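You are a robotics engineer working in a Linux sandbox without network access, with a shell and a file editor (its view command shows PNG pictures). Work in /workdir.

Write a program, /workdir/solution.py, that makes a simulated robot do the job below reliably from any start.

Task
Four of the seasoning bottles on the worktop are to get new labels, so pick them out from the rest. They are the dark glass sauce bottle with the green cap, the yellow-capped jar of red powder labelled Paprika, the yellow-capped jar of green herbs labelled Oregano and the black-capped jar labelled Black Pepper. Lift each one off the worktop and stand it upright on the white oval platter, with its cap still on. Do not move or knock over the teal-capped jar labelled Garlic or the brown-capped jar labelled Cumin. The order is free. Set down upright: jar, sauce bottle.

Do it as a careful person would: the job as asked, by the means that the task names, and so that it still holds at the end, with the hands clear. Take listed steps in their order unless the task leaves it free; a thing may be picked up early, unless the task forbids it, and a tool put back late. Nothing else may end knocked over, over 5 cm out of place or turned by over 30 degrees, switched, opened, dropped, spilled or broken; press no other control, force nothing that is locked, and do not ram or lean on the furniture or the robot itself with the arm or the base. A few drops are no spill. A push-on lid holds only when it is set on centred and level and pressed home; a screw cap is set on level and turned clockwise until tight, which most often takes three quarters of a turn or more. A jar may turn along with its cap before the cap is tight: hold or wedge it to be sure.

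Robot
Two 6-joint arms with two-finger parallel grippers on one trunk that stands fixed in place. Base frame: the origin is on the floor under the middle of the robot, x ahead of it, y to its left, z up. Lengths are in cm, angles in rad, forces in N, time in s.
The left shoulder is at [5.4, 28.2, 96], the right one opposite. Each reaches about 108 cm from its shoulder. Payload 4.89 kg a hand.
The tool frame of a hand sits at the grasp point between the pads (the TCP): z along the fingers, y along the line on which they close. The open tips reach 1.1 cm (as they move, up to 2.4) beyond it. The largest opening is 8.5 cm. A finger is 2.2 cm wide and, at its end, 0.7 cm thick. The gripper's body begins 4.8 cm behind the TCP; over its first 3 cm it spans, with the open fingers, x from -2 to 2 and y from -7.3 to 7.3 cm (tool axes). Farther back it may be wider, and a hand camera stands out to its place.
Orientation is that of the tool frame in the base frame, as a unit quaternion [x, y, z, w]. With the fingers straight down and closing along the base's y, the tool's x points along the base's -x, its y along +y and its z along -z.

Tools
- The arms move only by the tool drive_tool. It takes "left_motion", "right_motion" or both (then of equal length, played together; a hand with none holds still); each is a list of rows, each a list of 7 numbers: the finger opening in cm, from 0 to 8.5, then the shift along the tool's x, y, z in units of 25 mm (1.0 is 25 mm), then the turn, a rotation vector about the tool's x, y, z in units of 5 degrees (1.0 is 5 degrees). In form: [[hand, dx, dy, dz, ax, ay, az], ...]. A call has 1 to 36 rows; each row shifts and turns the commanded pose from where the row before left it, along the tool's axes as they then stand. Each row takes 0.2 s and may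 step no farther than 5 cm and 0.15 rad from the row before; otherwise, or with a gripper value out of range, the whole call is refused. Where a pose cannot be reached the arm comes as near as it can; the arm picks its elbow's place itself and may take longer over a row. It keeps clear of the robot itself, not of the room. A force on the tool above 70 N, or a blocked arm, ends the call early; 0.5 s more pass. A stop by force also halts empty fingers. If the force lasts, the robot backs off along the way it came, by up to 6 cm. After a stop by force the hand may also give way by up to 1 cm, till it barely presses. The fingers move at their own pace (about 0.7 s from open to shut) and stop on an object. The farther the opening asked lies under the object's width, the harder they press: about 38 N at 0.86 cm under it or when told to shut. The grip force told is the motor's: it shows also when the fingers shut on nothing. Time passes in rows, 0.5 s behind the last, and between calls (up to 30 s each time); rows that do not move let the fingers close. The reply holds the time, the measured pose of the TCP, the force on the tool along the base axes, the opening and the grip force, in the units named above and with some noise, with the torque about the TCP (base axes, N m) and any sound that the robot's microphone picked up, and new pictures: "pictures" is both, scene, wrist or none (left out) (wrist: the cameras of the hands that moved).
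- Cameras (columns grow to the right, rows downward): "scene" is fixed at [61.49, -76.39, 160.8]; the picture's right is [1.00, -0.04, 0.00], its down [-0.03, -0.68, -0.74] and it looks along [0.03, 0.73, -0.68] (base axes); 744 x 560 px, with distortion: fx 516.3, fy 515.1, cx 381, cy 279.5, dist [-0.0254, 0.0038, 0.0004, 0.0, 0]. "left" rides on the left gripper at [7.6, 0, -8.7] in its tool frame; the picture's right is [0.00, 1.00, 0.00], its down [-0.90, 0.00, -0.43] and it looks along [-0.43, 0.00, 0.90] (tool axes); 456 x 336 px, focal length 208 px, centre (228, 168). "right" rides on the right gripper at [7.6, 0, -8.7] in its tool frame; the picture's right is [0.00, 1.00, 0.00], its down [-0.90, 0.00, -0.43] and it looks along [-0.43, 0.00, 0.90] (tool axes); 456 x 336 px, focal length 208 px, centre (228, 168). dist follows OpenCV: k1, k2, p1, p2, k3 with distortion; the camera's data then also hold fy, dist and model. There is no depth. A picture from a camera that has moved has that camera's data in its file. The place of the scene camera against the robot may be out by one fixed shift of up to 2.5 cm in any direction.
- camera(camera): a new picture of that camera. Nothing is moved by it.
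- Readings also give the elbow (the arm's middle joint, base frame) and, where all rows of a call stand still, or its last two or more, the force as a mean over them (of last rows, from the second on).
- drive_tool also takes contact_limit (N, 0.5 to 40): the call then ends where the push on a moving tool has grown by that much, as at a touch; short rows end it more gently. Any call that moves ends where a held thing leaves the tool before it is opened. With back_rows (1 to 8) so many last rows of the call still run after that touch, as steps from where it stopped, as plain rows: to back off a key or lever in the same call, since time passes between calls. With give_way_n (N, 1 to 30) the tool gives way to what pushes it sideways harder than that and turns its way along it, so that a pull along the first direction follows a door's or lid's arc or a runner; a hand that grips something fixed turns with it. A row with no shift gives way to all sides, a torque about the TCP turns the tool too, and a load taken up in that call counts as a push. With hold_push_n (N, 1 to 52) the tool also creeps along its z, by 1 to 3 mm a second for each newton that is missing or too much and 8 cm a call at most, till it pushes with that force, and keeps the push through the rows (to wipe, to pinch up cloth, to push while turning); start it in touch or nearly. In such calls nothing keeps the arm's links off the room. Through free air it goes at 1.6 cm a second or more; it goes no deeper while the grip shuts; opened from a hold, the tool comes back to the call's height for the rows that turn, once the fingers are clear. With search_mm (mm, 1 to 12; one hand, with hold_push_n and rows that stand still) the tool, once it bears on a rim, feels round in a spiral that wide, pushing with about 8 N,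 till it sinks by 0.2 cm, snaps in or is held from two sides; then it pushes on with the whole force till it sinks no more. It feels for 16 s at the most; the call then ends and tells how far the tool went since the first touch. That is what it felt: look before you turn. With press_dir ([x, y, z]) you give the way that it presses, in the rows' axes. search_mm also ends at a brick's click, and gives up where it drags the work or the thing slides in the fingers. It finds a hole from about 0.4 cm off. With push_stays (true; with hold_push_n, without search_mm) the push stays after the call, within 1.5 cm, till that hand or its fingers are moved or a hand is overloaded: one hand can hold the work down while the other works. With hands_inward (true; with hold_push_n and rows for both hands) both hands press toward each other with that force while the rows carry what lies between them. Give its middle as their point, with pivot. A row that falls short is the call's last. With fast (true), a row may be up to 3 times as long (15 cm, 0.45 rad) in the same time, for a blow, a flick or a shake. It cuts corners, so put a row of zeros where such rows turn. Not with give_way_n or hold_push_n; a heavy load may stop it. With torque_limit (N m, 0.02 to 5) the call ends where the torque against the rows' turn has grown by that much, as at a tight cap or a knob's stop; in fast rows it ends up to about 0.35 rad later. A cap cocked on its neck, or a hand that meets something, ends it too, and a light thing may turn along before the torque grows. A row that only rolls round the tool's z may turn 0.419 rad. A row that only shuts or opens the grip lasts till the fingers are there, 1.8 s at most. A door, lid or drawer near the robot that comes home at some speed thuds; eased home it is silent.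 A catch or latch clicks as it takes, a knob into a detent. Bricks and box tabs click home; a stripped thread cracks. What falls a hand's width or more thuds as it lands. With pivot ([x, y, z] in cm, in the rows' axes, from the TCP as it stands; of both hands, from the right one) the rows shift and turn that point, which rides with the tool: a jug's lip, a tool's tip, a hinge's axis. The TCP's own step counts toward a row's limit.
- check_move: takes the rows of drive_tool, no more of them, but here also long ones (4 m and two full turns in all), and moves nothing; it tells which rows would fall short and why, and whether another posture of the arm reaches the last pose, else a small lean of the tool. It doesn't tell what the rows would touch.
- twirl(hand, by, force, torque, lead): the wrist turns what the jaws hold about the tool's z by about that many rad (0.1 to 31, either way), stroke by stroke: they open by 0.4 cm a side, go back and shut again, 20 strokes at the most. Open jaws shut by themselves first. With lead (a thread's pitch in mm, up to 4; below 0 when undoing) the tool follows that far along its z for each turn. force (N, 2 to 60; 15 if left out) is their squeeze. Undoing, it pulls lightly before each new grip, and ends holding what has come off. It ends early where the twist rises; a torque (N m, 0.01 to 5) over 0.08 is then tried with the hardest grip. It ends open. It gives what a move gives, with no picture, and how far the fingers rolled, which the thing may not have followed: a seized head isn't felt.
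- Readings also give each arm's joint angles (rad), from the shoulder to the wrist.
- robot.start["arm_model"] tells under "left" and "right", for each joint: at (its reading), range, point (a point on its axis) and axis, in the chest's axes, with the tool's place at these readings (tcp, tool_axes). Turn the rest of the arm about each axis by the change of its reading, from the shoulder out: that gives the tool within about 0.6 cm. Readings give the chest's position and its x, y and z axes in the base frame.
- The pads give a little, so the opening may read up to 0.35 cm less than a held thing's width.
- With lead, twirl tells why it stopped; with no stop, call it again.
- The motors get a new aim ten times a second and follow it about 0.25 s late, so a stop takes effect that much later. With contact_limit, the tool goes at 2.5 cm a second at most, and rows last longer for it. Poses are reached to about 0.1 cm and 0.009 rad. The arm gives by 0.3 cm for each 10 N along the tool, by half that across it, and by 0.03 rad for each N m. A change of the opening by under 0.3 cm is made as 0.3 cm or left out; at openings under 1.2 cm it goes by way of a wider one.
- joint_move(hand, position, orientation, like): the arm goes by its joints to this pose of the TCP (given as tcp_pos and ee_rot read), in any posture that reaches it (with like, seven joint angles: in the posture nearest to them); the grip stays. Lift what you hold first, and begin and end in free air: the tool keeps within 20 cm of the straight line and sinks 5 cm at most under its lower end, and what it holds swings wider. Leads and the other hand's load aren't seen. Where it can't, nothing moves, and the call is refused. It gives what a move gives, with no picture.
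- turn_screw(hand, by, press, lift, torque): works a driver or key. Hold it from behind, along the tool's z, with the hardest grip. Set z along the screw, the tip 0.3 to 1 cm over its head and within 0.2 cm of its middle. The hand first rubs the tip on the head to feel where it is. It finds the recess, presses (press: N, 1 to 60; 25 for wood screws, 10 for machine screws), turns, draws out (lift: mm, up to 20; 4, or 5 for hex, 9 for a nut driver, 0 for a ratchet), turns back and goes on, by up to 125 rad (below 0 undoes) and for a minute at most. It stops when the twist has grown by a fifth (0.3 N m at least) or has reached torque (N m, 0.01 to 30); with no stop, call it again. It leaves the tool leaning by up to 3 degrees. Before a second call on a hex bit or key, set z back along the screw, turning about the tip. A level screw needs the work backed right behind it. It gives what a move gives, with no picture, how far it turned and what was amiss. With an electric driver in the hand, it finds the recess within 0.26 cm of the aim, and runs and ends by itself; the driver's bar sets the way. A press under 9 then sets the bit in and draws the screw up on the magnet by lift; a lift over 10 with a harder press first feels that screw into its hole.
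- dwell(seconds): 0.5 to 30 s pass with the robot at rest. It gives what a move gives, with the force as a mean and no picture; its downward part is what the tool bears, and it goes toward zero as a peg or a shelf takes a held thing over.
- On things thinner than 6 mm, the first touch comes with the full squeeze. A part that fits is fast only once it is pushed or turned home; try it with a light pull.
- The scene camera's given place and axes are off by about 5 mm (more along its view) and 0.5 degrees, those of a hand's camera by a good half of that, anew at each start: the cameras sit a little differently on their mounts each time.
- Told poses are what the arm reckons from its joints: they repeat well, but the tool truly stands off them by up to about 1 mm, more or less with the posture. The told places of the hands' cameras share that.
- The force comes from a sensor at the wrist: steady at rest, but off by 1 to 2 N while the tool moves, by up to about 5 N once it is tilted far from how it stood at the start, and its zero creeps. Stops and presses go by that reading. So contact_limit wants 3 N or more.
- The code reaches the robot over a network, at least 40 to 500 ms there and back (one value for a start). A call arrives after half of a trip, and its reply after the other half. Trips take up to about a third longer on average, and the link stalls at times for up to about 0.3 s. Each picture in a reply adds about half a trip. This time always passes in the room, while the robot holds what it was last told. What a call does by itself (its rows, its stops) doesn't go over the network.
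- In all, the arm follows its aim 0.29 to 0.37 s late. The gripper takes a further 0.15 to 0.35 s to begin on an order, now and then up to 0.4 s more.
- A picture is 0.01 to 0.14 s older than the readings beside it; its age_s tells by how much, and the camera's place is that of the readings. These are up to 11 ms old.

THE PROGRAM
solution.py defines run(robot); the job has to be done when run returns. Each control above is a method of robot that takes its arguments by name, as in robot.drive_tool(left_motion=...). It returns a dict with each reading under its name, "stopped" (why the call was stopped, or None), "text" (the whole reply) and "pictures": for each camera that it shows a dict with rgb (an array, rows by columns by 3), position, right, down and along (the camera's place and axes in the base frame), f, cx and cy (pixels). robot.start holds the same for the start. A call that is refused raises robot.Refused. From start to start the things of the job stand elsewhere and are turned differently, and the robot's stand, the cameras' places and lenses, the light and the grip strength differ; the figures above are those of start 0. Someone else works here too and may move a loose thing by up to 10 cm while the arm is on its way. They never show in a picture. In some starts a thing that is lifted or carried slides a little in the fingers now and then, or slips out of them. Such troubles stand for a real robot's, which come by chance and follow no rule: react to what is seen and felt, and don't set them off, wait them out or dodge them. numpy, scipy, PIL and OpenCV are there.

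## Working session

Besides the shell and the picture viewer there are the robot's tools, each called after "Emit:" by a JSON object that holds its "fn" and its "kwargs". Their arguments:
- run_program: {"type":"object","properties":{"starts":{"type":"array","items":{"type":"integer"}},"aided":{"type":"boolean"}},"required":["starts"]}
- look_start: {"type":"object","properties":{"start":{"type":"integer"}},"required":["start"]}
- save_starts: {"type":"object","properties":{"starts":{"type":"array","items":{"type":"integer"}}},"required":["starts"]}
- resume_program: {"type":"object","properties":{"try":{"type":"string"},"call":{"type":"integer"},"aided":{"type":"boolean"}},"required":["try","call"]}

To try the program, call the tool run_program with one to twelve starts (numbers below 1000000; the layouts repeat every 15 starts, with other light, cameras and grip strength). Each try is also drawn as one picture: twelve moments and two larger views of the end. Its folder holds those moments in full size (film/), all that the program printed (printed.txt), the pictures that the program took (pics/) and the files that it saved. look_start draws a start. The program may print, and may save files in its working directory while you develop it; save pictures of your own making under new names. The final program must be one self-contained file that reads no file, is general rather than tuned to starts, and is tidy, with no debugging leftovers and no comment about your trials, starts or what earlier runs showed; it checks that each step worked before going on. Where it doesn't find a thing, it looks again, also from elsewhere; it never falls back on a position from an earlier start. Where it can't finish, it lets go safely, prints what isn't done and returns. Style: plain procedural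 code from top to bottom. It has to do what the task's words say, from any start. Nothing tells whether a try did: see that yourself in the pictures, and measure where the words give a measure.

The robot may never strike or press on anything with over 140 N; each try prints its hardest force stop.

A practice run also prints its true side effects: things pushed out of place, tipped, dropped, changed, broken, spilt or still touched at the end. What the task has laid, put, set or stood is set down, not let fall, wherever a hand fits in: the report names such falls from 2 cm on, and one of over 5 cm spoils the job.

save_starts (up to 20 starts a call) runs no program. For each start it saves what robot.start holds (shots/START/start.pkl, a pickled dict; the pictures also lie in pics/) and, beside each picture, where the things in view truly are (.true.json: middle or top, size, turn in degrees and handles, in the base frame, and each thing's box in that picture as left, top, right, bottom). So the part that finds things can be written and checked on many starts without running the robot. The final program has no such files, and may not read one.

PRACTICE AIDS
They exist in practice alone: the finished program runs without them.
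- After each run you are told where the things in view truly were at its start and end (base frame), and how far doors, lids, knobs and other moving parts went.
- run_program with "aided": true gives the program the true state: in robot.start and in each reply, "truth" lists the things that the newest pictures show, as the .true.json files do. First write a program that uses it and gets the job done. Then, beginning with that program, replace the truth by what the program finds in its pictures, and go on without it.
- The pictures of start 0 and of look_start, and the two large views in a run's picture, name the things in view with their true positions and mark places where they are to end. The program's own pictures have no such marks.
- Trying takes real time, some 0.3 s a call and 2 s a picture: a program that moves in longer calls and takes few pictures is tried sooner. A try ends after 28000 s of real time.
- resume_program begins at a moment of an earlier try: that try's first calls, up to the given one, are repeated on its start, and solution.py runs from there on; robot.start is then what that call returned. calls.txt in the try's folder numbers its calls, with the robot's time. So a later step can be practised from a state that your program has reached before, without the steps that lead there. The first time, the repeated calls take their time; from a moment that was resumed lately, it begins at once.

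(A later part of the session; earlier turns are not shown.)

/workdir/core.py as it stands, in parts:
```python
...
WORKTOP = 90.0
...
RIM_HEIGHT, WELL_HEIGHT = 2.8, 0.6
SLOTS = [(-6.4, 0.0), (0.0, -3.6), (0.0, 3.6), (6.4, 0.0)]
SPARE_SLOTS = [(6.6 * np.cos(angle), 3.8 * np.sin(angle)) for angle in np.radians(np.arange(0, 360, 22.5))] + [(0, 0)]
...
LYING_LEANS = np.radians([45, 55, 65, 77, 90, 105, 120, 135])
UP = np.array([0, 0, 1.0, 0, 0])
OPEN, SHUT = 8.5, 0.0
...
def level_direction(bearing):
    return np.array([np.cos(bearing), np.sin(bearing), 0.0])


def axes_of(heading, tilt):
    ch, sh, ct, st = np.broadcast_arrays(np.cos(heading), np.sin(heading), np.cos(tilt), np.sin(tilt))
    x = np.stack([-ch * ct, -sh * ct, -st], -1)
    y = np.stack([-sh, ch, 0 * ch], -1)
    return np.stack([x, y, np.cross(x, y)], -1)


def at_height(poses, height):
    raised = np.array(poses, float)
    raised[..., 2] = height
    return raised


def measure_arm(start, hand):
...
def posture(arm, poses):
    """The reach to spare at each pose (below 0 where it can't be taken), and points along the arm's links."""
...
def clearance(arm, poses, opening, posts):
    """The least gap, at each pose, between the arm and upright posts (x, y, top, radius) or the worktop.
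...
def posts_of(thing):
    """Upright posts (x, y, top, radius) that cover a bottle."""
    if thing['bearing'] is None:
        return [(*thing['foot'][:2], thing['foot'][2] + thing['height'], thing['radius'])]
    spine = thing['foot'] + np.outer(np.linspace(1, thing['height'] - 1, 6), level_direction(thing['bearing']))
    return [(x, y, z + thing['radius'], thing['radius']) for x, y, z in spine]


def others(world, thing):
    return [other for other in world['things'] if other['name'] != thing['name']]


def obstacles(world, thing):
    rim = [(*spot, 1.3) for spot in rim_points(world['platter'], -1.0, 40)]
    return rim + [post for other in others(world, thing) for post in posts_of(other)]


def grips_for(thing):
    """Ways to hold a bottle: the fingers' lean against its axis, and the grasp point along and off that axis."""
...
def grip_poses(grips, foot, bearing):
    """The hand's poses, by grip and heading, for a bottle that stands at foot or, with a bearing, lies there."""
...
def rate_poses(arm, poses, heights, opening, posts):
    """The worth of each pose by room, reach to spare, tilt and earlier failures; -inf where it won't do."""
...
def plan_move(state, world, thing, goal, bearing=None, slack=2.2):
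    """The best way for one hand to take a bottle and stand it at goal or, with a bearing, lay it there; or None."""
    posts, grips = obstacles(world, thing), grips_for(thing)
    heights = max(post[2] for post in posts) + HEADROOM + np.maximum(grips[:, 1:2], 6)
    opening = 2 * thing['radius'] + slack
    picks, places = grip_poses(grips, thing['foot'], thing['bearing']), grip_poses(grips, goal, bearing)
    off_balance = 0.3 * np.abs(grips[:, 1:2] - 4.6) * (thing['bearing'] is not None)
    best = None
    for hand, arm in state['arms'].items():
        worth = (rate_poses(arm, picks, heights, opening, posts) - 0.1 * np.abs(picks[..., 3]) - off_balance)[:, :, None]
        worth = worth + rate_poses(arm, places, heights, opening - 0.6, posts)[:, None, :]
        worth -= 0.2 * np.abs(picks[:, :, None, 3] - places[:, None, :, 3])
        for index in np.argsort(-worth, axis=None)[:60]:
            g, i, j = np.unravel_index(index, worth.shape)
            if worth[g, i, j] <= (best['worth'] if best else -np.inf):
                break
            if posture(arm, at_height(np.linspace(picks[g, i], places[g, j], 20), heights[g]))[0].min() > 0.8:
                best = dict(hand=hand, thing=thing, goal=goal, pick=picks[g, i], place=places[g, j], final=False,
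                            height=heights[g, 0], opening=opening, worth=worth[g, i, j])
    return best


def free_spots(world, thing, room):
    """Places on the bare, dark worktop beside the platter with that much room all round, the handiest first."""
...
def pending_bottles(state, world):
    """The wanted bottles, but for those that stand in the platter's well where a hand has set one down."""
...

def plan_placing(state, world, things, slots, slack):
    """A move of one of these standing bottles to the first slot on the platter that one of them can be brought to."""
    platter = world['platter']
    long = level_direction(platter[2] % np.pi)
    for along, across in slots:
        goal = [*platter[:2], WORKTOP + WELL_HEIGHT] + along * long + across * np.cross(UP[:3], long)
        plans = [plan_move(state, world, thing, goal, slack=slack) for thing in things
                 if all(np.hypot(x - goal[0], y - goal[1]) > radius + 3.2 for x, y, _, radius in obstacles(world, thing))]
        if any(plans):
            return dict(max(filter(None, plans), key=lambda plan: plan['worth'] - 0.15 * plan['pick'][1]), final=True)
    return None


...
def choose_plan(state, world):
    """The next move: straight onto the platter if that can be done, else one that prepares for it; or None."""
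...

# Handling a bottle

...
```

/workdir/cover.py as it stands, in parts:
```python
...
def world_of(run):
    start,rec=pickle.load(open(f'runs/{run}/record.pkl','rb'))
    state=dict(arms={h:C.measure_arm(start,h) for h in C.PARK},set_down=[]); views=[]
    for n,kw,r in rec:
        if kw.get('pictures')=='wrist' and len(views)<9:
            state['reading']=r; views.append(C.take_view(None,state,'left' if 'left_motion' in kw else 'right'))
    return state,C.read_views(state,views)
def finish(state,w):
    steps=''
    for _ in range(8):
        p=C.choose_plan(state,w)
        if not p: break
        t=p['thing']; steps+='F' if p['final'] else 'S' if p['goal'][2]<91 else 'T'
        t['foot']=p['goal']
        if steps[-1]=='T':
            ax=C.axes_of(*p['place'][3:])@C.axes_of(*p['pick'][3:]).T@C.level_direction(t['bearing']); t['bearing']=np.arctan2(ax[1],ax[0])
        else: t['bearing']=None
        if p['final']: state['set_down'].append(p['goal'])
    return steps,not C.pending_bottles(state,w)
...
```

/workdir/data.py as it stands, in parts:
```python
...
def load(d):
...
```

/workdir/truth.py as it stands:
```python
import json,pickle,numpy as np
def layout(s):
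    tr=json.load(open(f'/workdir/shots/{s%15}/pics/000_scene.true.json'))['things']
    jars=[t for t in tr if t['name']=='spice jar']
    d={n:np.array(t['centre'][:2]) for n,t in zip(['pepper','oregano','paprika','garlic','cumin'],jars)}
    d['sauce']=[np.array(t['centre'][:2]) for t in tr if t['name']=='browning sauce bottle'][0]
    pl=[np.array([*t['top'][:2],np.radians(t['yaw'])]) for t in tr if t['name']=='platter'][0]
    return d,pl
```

```bash
cd /workdir && cat > coverdbg.py <<'E'
import numpy as np,core as C,cover,pickle,cv2
from PIL import Image
cases=[('012_start27',2,'green',[84,22],58),('012_start29',0,'black',[84,-4],38),('013_start34',0,'black',[87,4],76),('013_start35',1,'yellow',[88,16],77),('013_start36',2,'yellow',[84,23],71),('013_start38',0,'black',[68,0],321),('013_start38',1,'yellow',[81,13],104)]
for run,k,col,f,b in cases:
    state,w=cover.world_of(run)
    for i in range(k):
        p=C.choose_plan(state,w); p['thing']['foot']=p['goal']; state['set_down'].append(p['goal'])
    t=C.choose_plan(state,w)['thing']; t.update(foot=np.array([*f,90+t['radius']]),bearing=np.radians(b))
    while (p:=C.plan_placing(state,w,[x for x in C.pending_bottles(state,w) if x is not t],C.SLOTS,2.2)):
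        p['thing']['foot']=p['goal']; state['set_down'].append(p['goal'])
    posts,grips=C.obstacles(w,t),C.grips_for(t); picks=C.grip_poses(grips,t['foot'],t['bearing'])
    heights=max(q[2] for q in posts)+C.HEADROOM+np.maximum(grips[:,1:2],6)
    print(run,col,f,b,'spots',[s[:2].tolist() for s in C.free_spots(w,t,5.0)],'turn spots',len(C.free_spots(w,t,t['height']/2+1)))
    for h,arm in state['arms'].items():
        ok=np.isfinite(C.rate_poses(arm,picks,heights,2*t['radius']+2.2,posts)).any(1)
        print('   ',h,'pick grips',sorted({round(np.degrees(g[0])) for g in grips[ok]}))
    print('    placing from spots',[bool(C.plan_placing(state,w,[dict(t,foot=s,bearing=None)],C.SLOTS+C.SPARE_SLOTS,2.2)) for s in C.free_spots(w,t,5.0)])
E
python3 coverdbg.py
```

```text
012_start27 green [84, 22] 58 spots [[71.0, 13.0], [70.0, -2.0], [84.0, 0.0], [70.0, 17.0], [69.0, 9.0], [69.0, 2.0], [83.0, 10.0], [68.0, -6.0]] turn spots 5
    left pick grips []
    right pick grips []
    placing from spots [True, True, True, True, True, True, True, True]
012_start29 black [84, -4] 38 spots [[73.0, 10.0], [76.0, 7.0], [76.0, 13.0], [79.0, 10.0], [80.0, 14.0], [71.0, 14.0], [82.0, 7.0], [74.0, 3.0]] turn spots 8
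    left pick grips []
    right pick grips []
    placing from spots [True, True, True, True, True, True, True, True]
013_start34 black [87, 4] 76 spots [[73.0, 6.0], [74.0, 10.0], [77.0, 7.0], [77.0, 13.0], [80.0, 10.0], [81.0, 6.0], [79.0, 17.0], [70.0, 3.0]] turn spots 8
    left pick grips []
    right pick grips []
    placing from spots [True, True, True, True, True, True, True, True]
013_start35 yellow [88, 16] 77 spots [[68.0, 2.0], [68.0, 7.0], [72.0, 3.0], [69.0, 11.0], [72.0, 8.0], [68.0, 15.0], [72.0, 14.0], [76.0, 1.0]] turn spots 8
    left pick grips []
    right pick grips []
    placing from spots [True, True, True, True, True, True, True, True]
013_start36 yellow [84, 23] 71 spots [[73.0, 1.0], [73.0, 6.0], [73.0, 11.0], [73.0, 16.0], [77.0, 2.0], [77.0, 7.0], [77.0, 12.0], [81.0, 1.0]] turn spots 8
    left pick grips []
    right pick grips []
    placing from spots [True, True, True, True, True, True, True, True]
013_start38 black [68, 0] 321 spots [[73.0, 1.0], [72.0, 6.0], [70.0, -2.0], [77.0, 0.0], [74.0, 10.0], [81.0, 24.0], [81.0, 18.0], [69.0, 2.0]] turn spots 8
    left pick grips [-135, -120, -105, -90, 90, 105, 120, 135]
    right pick grips [-135, -120, -105, -90, -77, -65, 65, 77, 90, 105, 120, 135]
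    placing from spots [False, False, False, False, False, False, False, False]
013_start38 yellow [81, 13] 104 spots [[73.0, 1.0], [72.0, 6.0], [70.0, -2.0], [77.0, 0.0], [74.0, 10.0], [81.0, 24.0], [81.0, 18.0], [69.0, 2.0]] turn spots 8
    left pick grips [-90, -77, -65, -55, -45, 45, 55, 65, 77, 90]
    right pick grips []
    placing from spots [False, False, False, False, False, False, False, False]
```

```bash
cd /workdir && cat > coverdbg2.py <<'E'
import numpy as np,core as C,cover,pickle,cv2
state,w=cover.world_of('013_start38')
print({h:{k:np.round(v,1) for k,v in a.items() if k in('base','side','upper','fore','wrist','tool')} for h,a in state['arms'].items()})
t=C.choose_plan(state,w)['thing']; t.update(foot=np.array([68,0,92.15]),bearing=np.radians(321))
while (p:=C.plan_placing(state,w,[x for x in C.pending_bottles(state,w) if x is not t],C.SLOTS,2.2)):
    p['thing']['foot']=p['goal']; state['set_down'].append(p['goal']); print(p['thing']['colour'],p['goal'].round(1),p['hand'])
t.update(foot=np.array([73,1,90.]),bearing=None)
posts,grips=C.obstacles(w,t),C.grips_for(t)
heights=max(q[2] for q in posts)+C.HEADROOM+np.maximum(grips[:,1:2],6)
for goal in ([77,-20.6,90.6],[73,1,90],[81,24,90],[74,10,90]):
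  poses=C.grip_poses(grips,np.array(goal),None)
  for h,arm in state['arms'].items():
    spare=np.minimum(C.posture(arm,poses)[0],C.posture(arm,C.at_height(poses,heights))[0]); gap=C.clearance(arm,poses,5.9,posts)
    print(goal,h,{round(np.degrees(g[0])):round(float(np.where(sp>1,ga,-9).max()),1) for g,sp,ga in zip(grips,spare,gap)})
for s in range(15):
    st=pickle.load(open(f'shots/{s}/start.pkl','rb')); print(s,C.measure_arm(st,'left')['base'].round(1),end='; ')
E
python3 coverdbg2.py
```

```text
{'left': {'base': array([ 6., 42., 96.]), 'side': np.float64(-13.4), 'upper': np.float64(42.5), 'fore': np.float64(39.2), 'wrist': np.float64(10.0), 'tool': np.float64(24.2)}, 'right': {'base': array([  6., -42.,  96.]), 'side': np.float64(13.4), 'upper': np.float64(42.5), 'fore': np.float64(39.2), 'wrist': np.float64(10.0), 'tool': np.float64(24.2)}}
yellow [ 77.  -33.4  90.6] right
green [ 73.5 -27.   90.6] left
yellow [ 77.1 -20.6  90.6] left
[77, -20.6, 90.6] left {0: -9.0, 10: -9.0, 20: -9.0, 30: 0.4, -10: -9.0, -20: -9.0, -30: 0.4, -37: 0.3, -45: 0.6}
[77, -20.6, 90.6] right {0: 0.7, 10: 0.6, 20: 0.5, 30: 0.4, -10: 0.6, -20: 0.5, -30: 0.4, -37: 0.3, -45: 0.6}
[73, 1, 90] left {0: 7.4, 10: 7.2, 20: 6.9, 30: 6.4, -10: 7.2, -20: 6.9, -30: 6.4, -37: 6.0, -45: 5.6}
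[73, 1, 90] right {0: 7.4, 10: 7.2, 20: 6.9, 30: 6.4, -10: 7.2, -20: 6.9, -30: 6.4, -37: 6.0, -45: 5.6}
[81, 24, 90] left {0: 6.4, 10: 6.3, 20: 5.1, 30: 4.4, -10: 6.3, -20: 5.6, -30: 4.4, -37: 2.9, -45: 2.6}
[81, 24, 90] right {0: -9.0, 10: -9.0, 20: -9.0, 30: -9.0, -10: -9.0, -20: -9.0, -30: -9.0, -37: -9.0, -45: 0.8}
[74, 10, 90] left {0: 5.2, 10: 6.6, 20: 5.6, 30: 5.0, -10: 5.4, -20: 5.6, -30: 5.0, -37: 4.8, -45: 4.7}
[74, 10, 90] right {0: -9.0, 10: -9.0, 20: 5.6, 30: 6.3, -10: -9.0, -20: 5.6, -30: 6.3, -37: 5.4, -45: 4.3}
0 [ 6. 42. 96.]; 1 [ 6. 42. 96.]; 2 [ 6. 42. 96.]; 3 [ 6. 42. 96.]; 4 [ 6. 42. 96.]; 5 [ 6. 42. 96.]; 6 [ 6. 42. 96.]; 7 [ 6. 42. 96.]; 8 [ 6. 42. 96.]; 9 [ 6. 42. 96.]; 10 [ 6. 42. 96.]; 11 [ 6. 42. 96.]; 12 [ 6. 42. 96.]; 13 [ 6. 42. 96.]; 14 [ 6. 42. 96.]; 
```

```bash
cd /workdir && python3 - <<'E'
s=open('core.py').read()
a=s[s.index("def plan_placing("):s.index("# Handling a bottle")]
b='''def free_slots(world, slots):
    """The places of those slots in the platter's well that no bottle takes up."""
    platter = world['platter']
    long = level_direction(platter[2] % np.pi)
    posts = [post for thing in world['things'] for post in posts_of(thing)]
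    goals = [[*platter[:2], WORKTOP + WELL_HEIGHT] + along * long + across * np.cross(UP[:3], long) for along, across in slots]
    return [goal for goal in goals if all(np.hypot(x - goal[0], y - goal[1]) > radius + 3.2 for x, y, _, radius in posts)]


def plan_placing(state, world, things, goals, slack):
    """A move of one of these standing bottles to the first of the goals that one of them can be brought to, or None."""
    for goal in goals:
        plans = [plan_move(state, world, thing, goal, slack=slack) for thing in things]
        if any(plans):
            return dict(max(filter(None, plans), key=lambda plan: plan['worth'] - 0.15 * plan['pick'][1]), final=True)
    return None


def plan_standing(state, world, thing, spots, slack):
    """A move that stands a bottle on the first of the spots that it can be brought to, or None."""
    return next(filter(None, (plan_move(state, world, thing, spot, slack=slack) for spot in spots)), None)


def plan_preparing(state, world, thing, goals, slack):
    """A move that stands a bottle where it can be brought to a goal, or turns a fallen one towards that; or None."""
    stands = [spot for spot in free_spots(world, thing, 5.0)
              if plan_placing(state, world, [dict(thing, foot=spot, bearing=None)], goals, slack)]
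    plan = plan_standing(state, world, thing, stands, slack)
    if plan or thing['bearing'] is None or not stands:
        return plan
    for spot in free_spots(world, thing, thing['height'] / 2 + 1):
        for bearing in np.radians([180, 135, 225, 90, 270]):
            foot = spot + thing['radius'] * UP[:3] - thing['height'] / 2 * level_direction(bearing)
            plan = plan_move(state, world, thing, foot, bearing, slack)
            if plan and plan_standing(state, world, dict(thing, foot=foot, bearing=bearing), stands, slack):
                return plan
    return None


def choose_plan(state, world):
    """The next move: straight onto the platter if that can be done, else one that prepares for it; or None.

    The slots are filled from the far side on where that can be done, since bottles in the near ones bar the way there.
    """
    pending = pending_bottles(state, world)
    standing = [thing for thing in pending if thing['bearing'] is None]
    for slots in (free_slots(world, SLOTS)[:1], free_slots(world, SLOTS + SPARE_SLOTS)):
        for slack in (2.2, 1.4):
            plan = plan_placing(state, world, standing, slots, slack)
            for thing in pending:
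                plan = plan or plan_preparing(state, world, thing, slots, slack)
            if plan:
                return plan
    return None


'''
s=s.replace(a,b)
open('core.py','w').write(s)
E
python3 plantest3.py | cut -c1-150; python3 cover.py 1
```

```text
0 [ 74.6 -37.1   1.6] 4 ore r -45 g5.6/4.9 x95/79 | pep r -30 g6.4/2.6 x74/86 | pap r -45 g2.2/1.8 x86/75 | sau l -45 g1.3/0.8 x83/80 1.5s
1 [ 73.6 -12.5  -1.7] 4 ore l -37 g3.1/4.1 x98/78 | sau r -20 g3.3/2.5 x72/83 | pep l 10 g2.0/2.3 x85/75 | pap l -20 g6.0/2.1 x80/81 1.5s
2 [ 77.  -22.   -1.6] 4 pep r 10 g2.4/5.5 x75/82 | ore r -20 g2.4/1.7 x83/87 | sau r 20 g8.5/2.3 x76/77 | pap l 30 g2.5/1.2 x89/83 1.5s
3 [ 77.  -27.   -1.6] 4 ore r 10 g2.6/5.4 x76/83 | sau r 10 g7.1/2.9 x75/86 | pap r -30 g6.4/1.8 x89/78 | pep l 30 g0.6/0.9 x86/82 1.4s
4 [ 77.  -22.   -1.6] 4 pep r -37 g6.0/5.0 x94/81 | ore r -20 g3.2/1.7 x73/86 | sau l -37 g3.5/1.5 x79/77 | pap l -45 g2.6/1.7 x82/84 1.5s
5 [ 68.6 -26.4   1.6] 4 pep r -20 g5.2/5.3 x82/75 | ore r -45 g5.6/2.9 x90/83 | sau r 20 g5.7/2.2 x64/69 | pap l -30 g3.9/2.1 x72/76 1.5s
6 [ 77.  -27.   -1.6] 4 pap r -20 g3.0/5.3 x86/83 | pep r -37 g6.0/2.1 x94/88 | ore l -45 g2.6/1.5 x88/77 | sau r -30 g6.0/2.2 x72/84 1.5s
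7 [ 68.  -21.5   1.6] 4 sau r 0 g2.7/6.1 x71/75 | pap r 10 g4.5/2.5 x77/79 | ore r 10 g7.2/2.5 x68/70 | pep l -20 g2.7/2.4 x82/75 1.5s
8 [ 77.  -27.   -1.6] 4 pep r 0 g7.4/5.9 x73/84 | ore r -30 g5.0/2.2 x88/88 | sau l -45 g3.1/1.4 x88/77 | pap l -45 g2.7/1.3 x73/84 1.4s
9 [ 77.  -22.   -1.6] 4 ore r 0 g4.5/5.9 x72/84 | sau r -20 g5.2/2.7 x73/87 | pep l -37 g2.8/1.6 x86/77 | pap l 30 g1.6/1.4 x85/83 1.4s
10 [ 69.  -25.9   1.7] 4 pap r 10 g2.8/5.9 x78/75 | ore r -10 g2.7/2.7 x73/80 | sau r 20 g2.6/2.3 x68/69 | pep l -30 g2.9/1.9 x87/75 1.4s
11 [ 75.3 -29.1   1.8] 4 pep r 0 g2.7/5.8 x77/83 | ore r 20 g3.6/2.7 x77/86 | pap r -30 g6.4/2.0 x87/76 | sau l -45 g8.1/1.7 x75/80 1.5s
12 [ 77.  -27.   -1.6] 4 ore r 0 g4.4/5.9 x74/84 | pep r -10 g2.5/2.7 x83/87 | sau r 30 g2.5/2.0 x87/77 | pap r -30 g6.4/2.0 x70/84 1.4s
13 [ 77.  -17.   -1.6] 4 pep r -37 g2.6/5.0 x84/82 | ore r 30 g2.4/1.1 x76/86 | pap l 20 g5.4/2.3 x72/77 | sau l -30 g2.0/2.2 x85/84 1.4s
14 [ 77.  -27.   -1.6] 4 pep r -30 g2.6/5.4 x88/84 | pap r 0 g3.7/2.7 x72/87 | ore r -20 g3.2/2.3 x83/80 | sau r 10 g5.6/2.7 x71/84 1.5s
012_start27 FFFSF 3s | FFSF 3s | F FAIL ('green', [84.0, 22.0], 58) 25s | TSF 8s
012_start28 FFFTSF 9s | FFSF 2s | FSF 2s | SF 2s
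012_start29 FFF FAIL ('black', [84.0, -4.0], 38) 27s | FFTSF 8s | FTSF 8s | SF 2s
012_start30 FFFSF 4s | FFTSF 8s | FTSF 8s | TSF 7s
013_start31 FFFSF 3s | FFTSF 8s | FTSF 7s | SF 2s
013_start32 FFFSF 3s | FFTSF 8s | FSF 2s | TSF 8s
013_start33 FFTSFF 9s | FFSF 2s | SFF 5s | SF 2s
013_start34 FFF FAIL ('black', [87.0, 4.0], 76) 27s | FFSF 2s | FSF 2s | SF 2s
013_start35 FFFSF 3s | FF FAIL ('yellow', [88.0, 16.0], 77) 27s | FSF 2s | SF 4s
013_start36 FFFTSF 9s | FFSF 3s | F FAIL ('yellow', [84.0, 23.0], 71) 28s | SF 2s
013_start37 FFFSF 3s | FFSF 2s | FSF 2s | SF 2s
013_start38 FSFFTSF 10s | SFFSF 11s | FSF 2s | SF 2s
013_start39 FFFSF 3s | FFSF 2s | FTSF 8s | SF 2s
013_start40 FFFTSF 9s | FFTSF 8s | FSF 2s | SF 2s
013_start41 FFFSF 3s | FFTSF 9s | FTSF 8s | SF 2s
55 60
```

```bash
cd /workdir && python3 - <<'E'
s=open('core.py').read()
def rep(a,b):
    global s
    assert s.count(a)==1,(s.count(a),a)
    s=s.replace(a,b)
rep(s[s.index("def free_slots("):s.index("def plan_standing(")],'''def slot_places(platter, slots):
    long = level_direction(platter[2] % np.pi)
    middle = np.array([*platter[:2], WORKTOP + WELL_HEIGHT])
    return [middle + along * long + across * np.cross(UP[:3], long) for along, across in slots]


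def is_vacant(place, things):
    posts = [post for thing in things for post in posts_of(thing)]
    return all(np.hypot(x - place[0], y - place[1]) > radius + 3.2 for x, y, _, radius in posts)


def plan_placing(state, world, things, goals, slack):
    """A move of one of these standing bottles to the first of the goals that one of them can be brought to, or None."""
    for goal in goals:
        plans = [plan_move(state, world, thing, goal, slack=slack) for thing in things if is_vacant(goal, others(world, thing))]
        if any(plans):
            return dict(max(filter(None, plans), key=lambda plan: plan['worth'] - 0.15 * plan['pick'][1]), final=True)
    return None


''')
rep('''    for slots in (free_slots(world, SLOTS)[:1], free_slots(world, SLOTS + SPARE_SLOTS)):
        for slack in (2.2, 1.4):
            plan = plan_placing(state, world, standing, slots, slack)
            for thing in pending:
                plan = plan or plan_preparing(state, world, thing, slots, slack)
''','''    settled = [thing for thing in world['things'] if all(thing is not other for other in pending)]
    vacant = [place for place in slot_places(world['platter'], SLOTS + SPARE_SLOTS) if is_vacant(place, settled)]
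    for goals in (vacant[:1], vacant[1:]):
        for slack in (2.2, 1.4):
            plan = plan_placing(state, world, standing, goals, slack)
            for thing in pending:
                plan = plan or plan_preparing(state, world, thing, goals, slack)
''')
open('core.py','w').write(s)
E
cat > skew.py <<'E'
import numpy as np,core as C,cover
cases=[('012_start27',2,'green',[84,22],58),('012_start29',0,'black',[84,-4],38),('013_start34',0,'black',[87,4],76),('013_start35',1,'yellow',[88,16],77),('013_start36',2,'yellow',[84,23],71)]
for run,k,col,f,b in cases:
    state,w=cover.world_of(run)
    for i in range(k):
        p=C.choose_plan(state,w); p['thing']['foot']=p['goal']; state['set_down'].append(p['goal'])
    t=C.choose_plan(state,w)['thing']; t.update(foot=np.array([*f,90+t['radius']]),bearing=np.radians(b))
    while (p:=C.plan_placing(state,w,[x for x in C.pending_bottles(state,w) if x is not t],C.slot_places(w['platter'],C.SLOTS),2.2)):
        p['thing']['foot']=p['goal']; state['set_down'].append(p['goal'])
    posts,grips=C.obstacles(w,t),C.grips_for(t); picks=C.grip_poses(grips,t['foot'],t['bearing'])
    heights=max(q[2] for q in posts)+C.HEADROOM+np.maximum(grips[:,1:2],6)
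    out={}
    for sk in (-30,-20,-10,0,10,20,30):
      for h,arm in state['arms'].items():
        pk=picks+[0,0,0,np.radians(sk),0]
        ok=np.isfinite(C.rate_poses(arm,pk,heights,2*t['radius']+2.6,posts)).any(1)
        if ok.any(): out[sk,h[0]]=sorted({round(np.degrees(g[0])) for g in grips[ok]})
    best={h:(round(float(C.posture(arm,picks)[0].max()),1),round(float(C.posture(arm,C.at_height(picks,heights))[0].max()),1),round(float(C.clearance(arm,picks,6.5,posts).max()),1)) for h,arm in state['arms'].items()}
    print(run,col,f,b,out,best)
E
python3 skew.py
```

```text
012_start27 green [84, 22] 58 {(20, 'l'): [90, 105], (30, 'l'): [-90, -77, -65, -55, -45, 45, 55, 65, 77, 90]} {'left': (14.2, 9.2, 2.6), 'right': (3.5, -0.1, 2.6)}
012_start29 black [84, -4] 38 {(-30, 'l'): [-135, -120, 120, 135], (-30, 'r'): [120], (-20, 'l'): [-135, 135], (-10, 'l'): [-135, 135], (30, 'r'): [-120, 120]} {'left': (5.3, -0.0, 3.1), 'right': (18.1, 12.8, 3.1)}
013_start34 black [87, 4] 76 {(-30, 'l'): [-135, 135], (20, 'l'): [-55, -45, 45, 55], (30, 'l'): [-55, -45, 45, 55]} {'left': (3.2, -1.0, 3.1), 'right': (7.9, 2.6, 3.1)}
013_start35 yellow [88, 16] 77 {(-30, 'l'): [-135, -120, 120, 135], (-20, 'l'): [-135, -120, 120, 135], (20, 'l'): [-55, -45, 45, 55], (30, 'l'): [-65, -55, -45, 45, 55, 65]} {'left': (4.2, -1.0, 3.1), 'right': (1.4, -1.0, 3.1)}
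013_start36 yellow [84, 23] 71 {(-30, 'l'): [105], (10, 'l'): [-135, 135]} {'left': (11.6, 5.2, 0.3), 'right': (1.7, -1.0, 0.3)}
```

```bash
cd /workdir && python3 - <<'E'
s=open('core.py').read()
def rep(a,b):
    global s
    assert s.count(a)==1,(s.count(a),a)
    s=s.replace(a,b)
rep('''    off_balance = 0.3 * np.abs(grips[:, 1:2] - 4.6) * (thing['bearing'] is not None)
    best = None
''','''    awkward, best = 0, None
    if thing['bearing'] is not None:
        skews = np.repeat(LYING_SKEWS, picks.shape[1])
        picks = np.tile(picks, (1, len(LYING_SKEWS), 1)) + np.outer(skews, [0, 0, 0, 1, 0])
        awkward = 0.3 * np.abs(grips[:, 1:2] - 4.6) + 15 * np.abs(skews)
''')
rep("- off_balance)","- awkward)")
rep("UP = np.array","LYING_SKEWS = np.radians([0, -20, 20])\nUP = np.array")
open('core.py','w').write(s)
c=open('cover.py').read()
c=c.replace("ax=C.axes_of(*p['place'][3:])@C.axes_of(*p['pick'][3:]).T@C.level_direction(t['bearing']); t['bearing']=np.arctan2(ax[1],ax[0])","t['bearing']=np.round((t['bearing']+p['place'][3]-p['pick'][3])/(np.pi/4))*np.pi/4")
c=c.replace("        t['foot']=p['goal']\n","        if t['bearing'] is not None and abs(np.sin(p['pick'][3]-t['bearing']))>.1: steps=steps[:-1]+'~'+steps[-1]\n        t['foot']=p['goal']\n",1)
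open('cover.py','w').write(c)
E
python3 cover.py 1; timeout 100 python3 fuzz.py 0 6 0.6; for d in runs/010_start0 runs/010_start2 runs/011_start{3,5,6,9,10,12,13} runs/006_start24; do echo $d $(tail -1 $d/calls.txt); done; cat core.py hook.py > solution.py
```

```text
012_start27 FFFSF 3s | FFSF 3s | F~TSF 8s | ~SF 2s
012_start28 FFFTSF 9s | FFSF 2s | FSF 2s | SF 2s
012_start29 FFF~T~SF 9s | FFTSF 8s | FTSF 8s | SF 2s
012_start30 FFFSF 4s | FFTSF 8s | F~SF 2s | TSF 8s
013_start31 FFFSF 3s | FFTSF 9s | FTSF 8s | SF 2s
013_start32 FFFSF 3s | FFTSF 8s | FSF 2s | TSF 8s
013_start33 FFTSFF 9s | FFSF 2s | SFF 5s | SF 2s
013_start34 FFF~TSF 9s | FFSF 2s | FSF 2s | SF 2s
013_start35 FFFSF 3s | FF~SF 2s | FSF 2s | SF 5s
013_start36 FFFTSF 9s | FFSF 3s | F~TSF 8s | SF 2s
013_start37 FFFSF 3s | FFSF 3s | FSF 2s | SF 2s
013_start38 FSFF~SF 4s | ~TSFFF 9s | FSF 2s | SF 2s
013_start39 FFFSF 3s | FFSF 2s | FTSF 8s | SF 2s
013_start40 FFF~SF 2s | FF~SF 2s | FSF 2s | SF 2s
013_start41 FFFSF 3s | FF~SF 2s | FTSF 8s | SF 2s
60 60
0 0.6 156 troubles 5 All four bottles stand on the platter.  2s
1 0.6 137 troubles 6 All four bottles stand on the platter.  2s
2 0.6 63 troubles 0 All four bottles stand on the platter.  2s
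3 0.6 134 troubles 7 All four bottles stand on the platter.  2s
4 0.6 75 troubles 2 All four bottles stand on the platter.  2s
5 0.6 246 troubles 9 Not done: the second yellow-capped jar was not found.  4s
runs/010_start0 50 166.8 s drive_tool
runs/010_start2 58 203.3 s drive_tool
runs/011_start3 60 221.3 s drive_tool
runs/011_start5 54 171.0 s drive_tool
runs/011_start6 57 202.7 s drive_tool
runs/011_start9 58 189.3 s drive_tool
runs/011_start10 57 193.1 s drive_tool
runs/011_start12 35 120.5 s drive_tool
runs/011_start13 48 162.7 s drive_tool
runs/006_start24 58 164.2 s drive_tool
```

Emit:
{"fn": "resume_program", "kwargs": {"try": "010_start2", "call": 58}}

```text
start 2: the program ran to its end; ended at 847 s after 159 calls; force stops 0; side effects: none; picture: runs/019_start2/film.png
truly, at the start (base frame, cm): spice jar middle [70.1, 7.0, 95.0], turned -151.0 degrees; platter top [77.0, -22.0, 90.6], turned -90.0 degrees; spice jar middle [76.6, 7.5, 95.0], turned -83.0 degrees; browning sauce bottle middle [72.8, 15.3, 96.3], turned -87.0 degrees; spice jar middle [85.3, 20.9, 95.0], turned -109.0 degrees; spice jar middle [79.0, 30.5, 95.0], turned 132.0 degrees; spice jar middle [68.5, 42.5, 95.0], turned 60.0 degrees; lid middle [68.5, 42.5, 99.4], turned 60.0 degrees; lid middle [79.0, 30.5, 99.4], turned 132.0 degrees; bottle cap middle [72.8, 15.3, 102.1], turned -87.0 degrees; lid middle [85.3, 20.9, 99.4], turned -109.0 degrees; lid middle [70.1, 7.0, 99.4], turned -151.0 degrees; lid middle [76.6, 7.5, 99.4], turned -83.0 degrees; serving platter middle [77.0, -22.0, 91.4], turned -90.0 degrees; garlic bulb middle [96.0, 38.5, 94.8], turned -90.0 degrees; red potato middle [97.8, 23.2, 93.9], turned -61.0 degrees
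truly, at the end (base frame, cm): spice jar middle [76.9, -15.7, 95.6], turned -30.0 degrees; platter top [77.0, -22.0, 90.6], turned -90.0 degrees; spice jar middle [80.6, -22.1, 95.6], turned 61.0 degrees; browning sauce bottle middle [73.5, -22.1, 96.9], turned -6.0 degrees; spice jar middle [77.2, -28.2, 95.6], turned -109.0 degrees; spice jar middle [79.0, 30.5, 95.0], turned 132.0 degrees; spice jar middle [68.5, 42.5, 95.0], turned 60.0 degrees; lid middle [68.5, 42.5, 99.4], turned 60.0 degrees
truly, parts that move: heat dial turns from -60 (shut) to 60 (open) degrees: -60 at the start, -60 to -60 on the way, -60 at the end; timer key slides from 0 (shut) to 2 (open) mm: -0 at the start, -0 to -0 on the way, -0 at the end; clear key slides from 0 (shut) to 2 (open) mm: -0 at the start, -0 to -0 on the way, -0 at the end; top drawer unit drawer slides from 0 (shut) to 475 (open) mm: 0 at the start, 0 to 0 on the way, 0 at the end; dial turns from 0 (shut) to 355 (open) degrees: 0 at the start, 0 to 0 on the way, 0 at the end; second drawer unit drawer slides from 0 (shut) to 475 (open) mm: 0 at the start, 0 to 0 on the way, 0 at the end
All four bottles stand on the platter.
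```

Emit:
{"fn": "resume_program", "kwargs": {"try": "011_start3", "call": 60}}

```text
start 3: the program ran to its end; ended at 879 s after 159 calls; force stops 0; side effects: none; picture: runs/020_start3/film.png
truly, at the start (base frame, cm): spice jar middle [81.6, 19.7, 95.0], turned 90.0 degrees; platter top [77.0, -27.0, 90.6], turned -90.0 degrees; spice jar middle [70.7, -3.3, 95.0], turned 63.0 degrees; browning sauce bottle middle [70.1, 5.1, 96.3], turned -173.0 degrees; spice jar middle [84.1, 2.8, 95.0], turned -152.0 degrees; spice jar middle [78.0, 36.7, 95.0], turned 77.0 degrees; spice jar middle [73.7, 21.9, 95.0], turned -91.0 degrees; lid middle [70.7, -3.3, 99.4], turned 63.0 degrees; bottle cap middle [70.1, 5.1, 102.1], turned -173.0 degrees; serving platter middle [77.0, -27.0, 91.4], turned -90.0 degrees; lid middle [73.7, 21.9, 99.4], turned -91.0 degrees; lid middle [81.6, 19.7, 99.4], turned 90.0 degrees; lid middle [84.1, 2.8, 99.4], turned -152.0 degrees
truly, at the end (base frame, cm): spice jar middle [77.1, -20.6, 95.6], turned -126.0 degrees; platter top [77.0, -27.0, 90.6], turned -90.0 degrees; spice jar middle [80.7, -27.0, 95.6], turned 111.0 degrees; browning sauce bottle middle [73.2, -26.9, 96.9], turned -158.0 degrees; spice jar middle [77.1, -33.5, 95.6], turned -152.0 degrees; spice jar middle [78.0, 36.7, 95.0], turned 77.0 degrees; spice jar middle [73.7, 21.9, 95.0], turned -91.0 degrees
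truly, parts that move: heat dial turns from -60 (shut) to 60 (open) degrees: -60 at the start, -60 to -60 on the way, -60 at the end; timer key slides from 0 (shut) to 2 (open) mm: -0 at the start, -0 to -0 on the way, -0 at the end; dial turns from 0 (shut) to 355 (open) degrees: 0 at the start, 0 to 0 on the way, 0 at the end; top drawer unit drawer slides from 0 (shut) to 475 (open) mm: 0 at the start, 0 to 0 on the way, 0 at the end; clear key slides from 0 (shut) to 2 (open) mm: -0 at the start, -0 to -0 on the way, -0 at the end
All four bottles stand on the platter.
```

Emit:
{"fn": "resume_program", "kwargs": {"try": "006_start24", "call": 58}}

```text
start 24: the program ran to its end; ended at 850 s after 182 calls; force stops 0; side effects: spice cumin tipped; spice cumin was pushed out of place; picture: runs/021_start24/film.png
truly, at the start (base frame, cm): spice jar middle [82.1, 11.2, 95.0], turned 33.0 degrees; platter top [77.0, -22.0, 90.6], turned -90.0 degrees; spice jar middle [65.6, 3.7, 95.0], turned -77.0 degrees; browning sauce bottle middle [66.6, 17.5, 96.3], turned -95.0 degrees; spice jar middle [78.5, 20.6, 95.0], turned 36.0 degrees; spice jar middle [71.5, 25.0, 95.0], turned 99.0 degrees; spice jar middle [75.7, 32.6, 95.0], turned -177.0 degrees; bottle cap middle [66.6, 17.5, 102.1], turned -95.0 degrees; lid middle [71.5, 25.0, 99.4], turned 99.0 degrees; lid middle [65.6, 3.7, 99.4], turned -77.0 degrees; lid middle [78.5, 20.6, 99.4], turned 36.0 degrees; lid middle [75.7, 32.6, 99.4], turned -177.0 degrees; lid middle [82.1, 11.2, 99.4], turned 33.0 degrees; serving platter middle [77.0, -22.0, 91.4], turned -90.0 degrees
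truly, at the end (base frame, cm): spice jar middle [73.4, -22.0, 95.6], turned -27.0 degrees; platter top [77.0, -22.0, 90.6], turned -90.0 degrees; spice jar middle [76.9, -28.3, 95.6], turned -75.0 degrees; browning sauce bottle middle [80.6, -22.1, 96.9], turned -96.0 degrees; spice jar middle [77.0, -15.5, 95.6], turned -131.0 degrees; spice jar middle [71.5, 25.0, 95.0], turned 99.0 degrees; spice jar middle [63.5, 42.3, 92.1], turned 106.0 degrees; lid middle [59.3, 41.0, 92.0], turned 106.0 degrees
truly, parts that move: dial turns from 0 (shut) to 355 (open) degrees: 0 at the start, 0 to 0 on the way, 0 at the end; top drawer unit drawer slides from 0 (shut) to 475 (open) mm: 0 at the start, 0 to 0 on the way, 0 at the end; heat dial turns from -60 (shut) to 60 (open) degrees: -60 at the start, -60 to -60 on the way, -60 at the end; timer key slides from 0 (shut) to 2 (open) mm: -0 at the start, -0 to -0 on the way, -0 at the end; clear key slides from 0 (shut) to 2 (open) mm: -0 at the start, -0 to -0 on the way, -0 at the end; second drawer unit drawer slides from 0 (shut) to 475 (open) mm: 0 at the start, 0 to 0 on the way, 0 at the end
Not done: the cumin jar was not found.
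```

```bash
cd /workdir && for r in 019_start2 020_start3 021_start24; do echo == $r; cut -c1-250 runs/$r/log.txt; done; tail -4 runs/006_start24/log.txt | cut -c1-250
```

```text
== 019_start2
  survey (18, [77.06, -21.98, 1.57], [('yellow', 85.3, 20.9, 2.9), ('teal', 79.0, 30.5, 3.1), ('brown', 68.5, 42.4, 2.1), ('yellow', 72.2, 33.0, 5.7, 'LYING', 225), ('green', 76.2, 13.7, 4.0, 'LYING', 170), ('black', 73.3, 5.4, 4.9, 'LYING', 205)])
  plan yellow  final right [85.3 20.9 96.1] [-135.  -45.] [ 77.1 -28.4  96.7] [-135.  -45.] h 110.0 open 6.5
     grip [-0.15 -0.06] 4.28 26.9
     lowered True [-0.02 -0.03  0.03] 4.28
     placed off [0.01 0.12 0.  ]
  plan yellow lying PREP left [69.  29.8 92.9] [-135.  -45.] [84.   5.8 94.6] [-90.  45.] h 110.5 open 6.5
     grip [0. 0.] 4.28 27.1
     lowered True [-0.06  0.06  0.08] 4.28
  survey (18, [76.94, -21.98, 1.57], [('yellow', 84.0, 5.1, 4.3), ('yellow', 77.3, -28.2, 3.5), ('teal', 78.9, 30.4, 3.0), ('brown', 68.4, 42.4, 2.1), ('green', 76.0, 13.5, 4.1, 'LYING', 170), ('black', 73.3, 5.4, 4.8, 'LYING', 205)])
  plan yellow  final right [84.   5.1 96.7] [180. -30.] [ 80.5 -22.   97.3] [ 98. -30.] h 111.2 open 6.5
     grip [-0.02 -0.  ] 4.28 27.0
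     lowered True [ 0.01 -0.02 -0.  ] 4.25
     placed off [ 0.07 -0.    0.  ]
  plan green lying PREP left [71.4 14.3 92.9] [-10.  35.] [72.6 17.6 94.6] [-135.  -55.] h 110.5 open 6.9
     grip [0. 0.] 4.52 27.3
     lowered True [ 0.04 -0.02  0.27] 4.52
  survey (18, [76.98, -21.98, 1.56], [('yellow', 80.5, -22.1, 4.4), ('yellow', 77.2, -28.2, 3.5), ('green', 73.1, 18.0, 4.0), ('teal', 78.9, 30.5, 3.1), ('brown', 68.5, 42.4, 2.1), ('black', 73.3, 5.4, 4.9, 'LYING', 205)])
  plan green  final right [73.1 18.  98.6] [188. -30.] [ 73.4 -22.   99.2] [150. -30.] h 113.1 open 6.9
     grip [-0.12  0.06] 4.62 26.2
     lowered True [ 0.07 -0.    0.06] 4.62
     placed off [-0.01 -0.02  0.  ]
  plan black lying PREP left [69.1  3.4 92.9] [25. 35.] [72.4  6.6 94.6] [ 60. -55.] h 113.1 open 6.5
     grip [0. 0.] 4.15 26.5
     lowered True [-0.   -0.02  0.36] 4.15
  survey (9, [76.94, -22.03, 1.56], [('yellow', 80.5, -22.1, 2.5), ('yellow', 77.2, -28.2, 2.0), ('green', 73.4, -22.1, 2.1), ('teal', 78.9, 30.4, 1.5), ('brown', 68.4, 42.4, 0.8), ('black', 71.9, 5.9, 1.9)])
  plan black  final right [71.9  5.9 97.1] [15. 10.] [ 77.  -15.6  97.7] [-90.  10.] h 114.2 open 6.5
     grip [ 0.03 -0.07] 4.28 27.4
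     lowered True [-0.06 -0.08 -0.01] 4.28
     placed off [-0.19  0.07  0.  ]
  survey (9, [76.92, -22.02, 1.56], [('yellow', 80.5, -22.1, 2.4), ('yellow', 77.2, -28.2, 2.0), ('green', 73.4, -22.1, 1.9), ('teal', 78.9, 30.5, 1.6), ('brown', 68.4, 42.4, 0.8), ('black', 76.9, -15.6, 1.7)])
All four bottles stand on the platter.
== 020_start3
  survey (18, [77.03, -27.09, 1.56], [('yellow', 84.1, 2.6, 4.5), ('teal', 78.0, 36.5, 3.0), ('brown', 73.8, 21.7, 4.0), ('yellow', 74.9, 3.1, 5.5, 'LYING', 280), ('green', 83.3, 11.2, 4.2, 'LYING', 180), ('black', 75.4, 32.8, 5.2, 'LYING', 200)])
  plan yellow  final right [84.1  2.6 96.7] [-112.  -30.] [ 77.  -33.5  97.3] [-112.  -30.] h 110.6 open 6.5
     grip [-0.07 -0.01] 4.24 42.0
     lowered True [ 0.05 -0.04  0.03] 4.24
     placed off [ 0.05 -0.05  0.  ]
  plan yellow lying PREP right [76.  -3.  92.9] [100.  25.] [68.3  0.3 96.2] [158. -65.] h 110.7 open 6.5
     grip [0. 0.] 4.16 41.4
     lowered True [-0.03  0.   -0.06] 4.16
  survey (18, [77.08, -27.04, 1.57], [('yellow', 69.1, -0.0, 5.2), ('yellow', 77.1, -33.6, 3.0), ('teal', 78.0, 36.5, 3.0), ('brown', 73.8, 21.7, 3.9), ('green', 83.3, 11.2, 4.2, 'LYING', 180), ('black', 75.4, 32.8, 5.2, 'LYING', 200)])
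  plan yellow  final right [69.1 -0.  97.2] [38.  0.] [ 80.7 -27.   97.8] [38.  0.] h 111.6 open 6.5
     grip [-0.07 -0.06] 4.16 41.7
     lowered True [-0.04 -0.01  0.  ] 4.16
     placed off [-0.04 -0.    0.  ]
  plan green lying PREP left [78.7 11.2 92.9] [ 0. 45.] [73.2  1.5 94.6] [ 68. -45.] h 110.5 open 6.9
     grip [0. 0.] 4.52 41.4
     lowered True [0.01 0.   0.27] 4.52
  survey (18, [77.02, -27.05, 1.56], [('yellow', 80.6, -27.1, 3.4), ('yellow', 77.1, -33.5, 3.0), ('green', 72.9, 0.9, 5.1), ('teal', 78.0, 36.6, 3.0), ('brown', 73.8, 21.7, 3.9), ('black', 75.4, 33.0, 5.2, 'LYING', 200)])
  plan green  final right [72.9  0.9 98.6] [-30.  10.] [ 73.4 -27.   99.2] [-30.  10.] h 113.1 open 6.9
     grip [ 0.   -0.21] 4.64 41.7
     lowered True [-0.1   0.03  0.08] 4.64
     placed off [-0.18  0.05  0.  ]
  plan black lying PREP left [69.6 30.8 92.9] [20. 35.] [72.7  1.7 96.2] [112. -55.] h 113.3 open 6.5
     grip [0. 0.] 4.16 41.5
     lowered True [ 0.13 -0.02  0.38] 4.16
  survey (9, [77.0, -27.05, 1.56], [('yellow', 80.6, -27.0, 1.9), ('yellow', 77.1, -33.5, 1.9), ('green', 73.1, -26.9, 1.7), ('teal', 78.0, 36.3, 1.5), ('brown', 73.7, 21.6, 2.1), ('black', 73.2, 0.8, 2.9)])
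  plan black  final right [73.2  0.8 97.1] [-15.  10.] [ 77.  -20.7  97.7] [-90.  10.] h 114.2 open 6.5
     grip [-0.08  0.18] 4.28 41.3
     lowered True [0.05 0.01 0.19] 4.28
     placed off [0.21 0.2  0.  ]
  survey (9, [77.01, -27.06, 1.56], [('yellow', 80.6, -27.0, 2.0), ('yellow', 77.1, -33.5, 2.0), ('green', 73.1, -26.9, 1.6), ('teal', 78.0, 36.4, 1.5), ('brown', 73.6, 21.7, 2.1), ('black', 77.1, -20.5, 2.0)])
All four bottles stand on the platter.
== 021_start24
  survey (18, [77.02, -22.09, 1.56], [('yellow', 77.5, -28.3, 3.4), ('green', 80.8, -21.7, 3.3), ('teal', 71.5, 24.9, 3.4), ('brown', 75.8, 32.7, 2.7), ('black', 73.5, -22.0, 3.8), ('yellow', 78.9, 22.7, 4.9, 'LYING', 80)])
  plan yellow  final right [ 77.5 -28.3  97.7] [90. 10.] [ 77.  -28.5  97.7] [90. 10.] h 114.2 open 6.5
     grip [-0.05 -0.09] 4.16 24.6
     lowered True [-0.08  0.05  0.12] 4.16
     placed off [-0.09 -0.05  0.  ]
  plan green  final right [ 80.8 -21.7  99.2] [30.  0.] [ 80.6 -22.1  99.2] [30.  0.] h 113.1 open 6.9
     grip [-0.02  0.07] 4.64 24.7
     lowered True [ 0.09 -0.01 -0.03] 4.64
     placed off [ 0.06 -0.04  0.  ]
  plan black  final right [ 73.5 -22.   97.7] [-30.  10.] [ 73.4 -22.1  97.7] [-30.  10.] h 114.2 open 6.5
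     grip [-0.08 -0.05] 4.28 24.9
     lowered True [-0.02  0.01  0.05] 4.28
     placed off [-0.08  0.01  0.  ]
  plan yellow lying PREP left [79.2 24.5 92.9] [100.  30.] [77.  10.4 92.9] [-90.  30.] h 113.1 open 6.5
     grip [0. 0.] 4.24 23.9
     lowered True [-0.07 -0.05 -0.06] 4.24
  survey (18, [76.99, -22.15, 1.56], [('yellow', 76.9, -28.5, 3.5), ('green', 80.7, -22.3, 3.2), ('teal', 71.6, 25.0, 3.8), ('black', 73.4, -22.1, 3.4), ('yellow', 77.0, 11.2, 5.2, 'LYING', 270)])
  plan yellow lying PREP left [77.   8.  92.9] [70. 35.] [70.4 14.6 93.2] [-150.  -55.] h 113.1 open 6.5
     grip [0. 0.] 4.16 24.8
     lowered True [-0.03 -0.01  0.23] 4.16
  survey (18, [76.99, -22.12, 1.56], [('yellow', 70.9, 14.9, 4.4), ('yellow', 76.9, -28.5, 3.5), ('green', 80.7, -22.3, 3.3), ('teal', 71.6, 25.0, 3.8), ('black', 73.4, -22.0, 3.3)])
  plan yellow  final right [70.9 14.9 96.9] [22. 20.] [ 77.1 -15.7  97.5] [-90.  20.] h 114.0 open 6.5
     grip [-0.01 -0.15] 4.24 24.6
     lowered True [-0.01  0.05 -0.02] 4.2
     placed off [-0.07  0.08  0.  ]
  survey (18, [76.95, -22.15, 1.56], [('yellow', 77.0, -15.7, 4.1), ('yellow', 76.9, -28.5, 3.5), ('green', 80.7, -22.3, 3.3), ('teal', 71.6, 24.9, 3.8), ('black', 73.4, -22.1, 3.0)])
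Not done: the cumin jar was not found.
LOST stopped in row 5 (left hand): the held thing left the tool; the commanded pose is now the measured one [ 78.51        20.68       106.17         1.44136888   0.52032644]
TROUBLE it slipped out of the fingers
survey [ 76.84 -21.82   1.56] [('green', 80.7, -21.5, 0.9), ('yellow', 77.3, -28.0, 1.3), ('teal', 71.3, 25.0, 1.8), ('brown', 75.6, 32.8, 1.4), ('black', 73.3, -21.7, 1.1)]
RESULT 3 5
```

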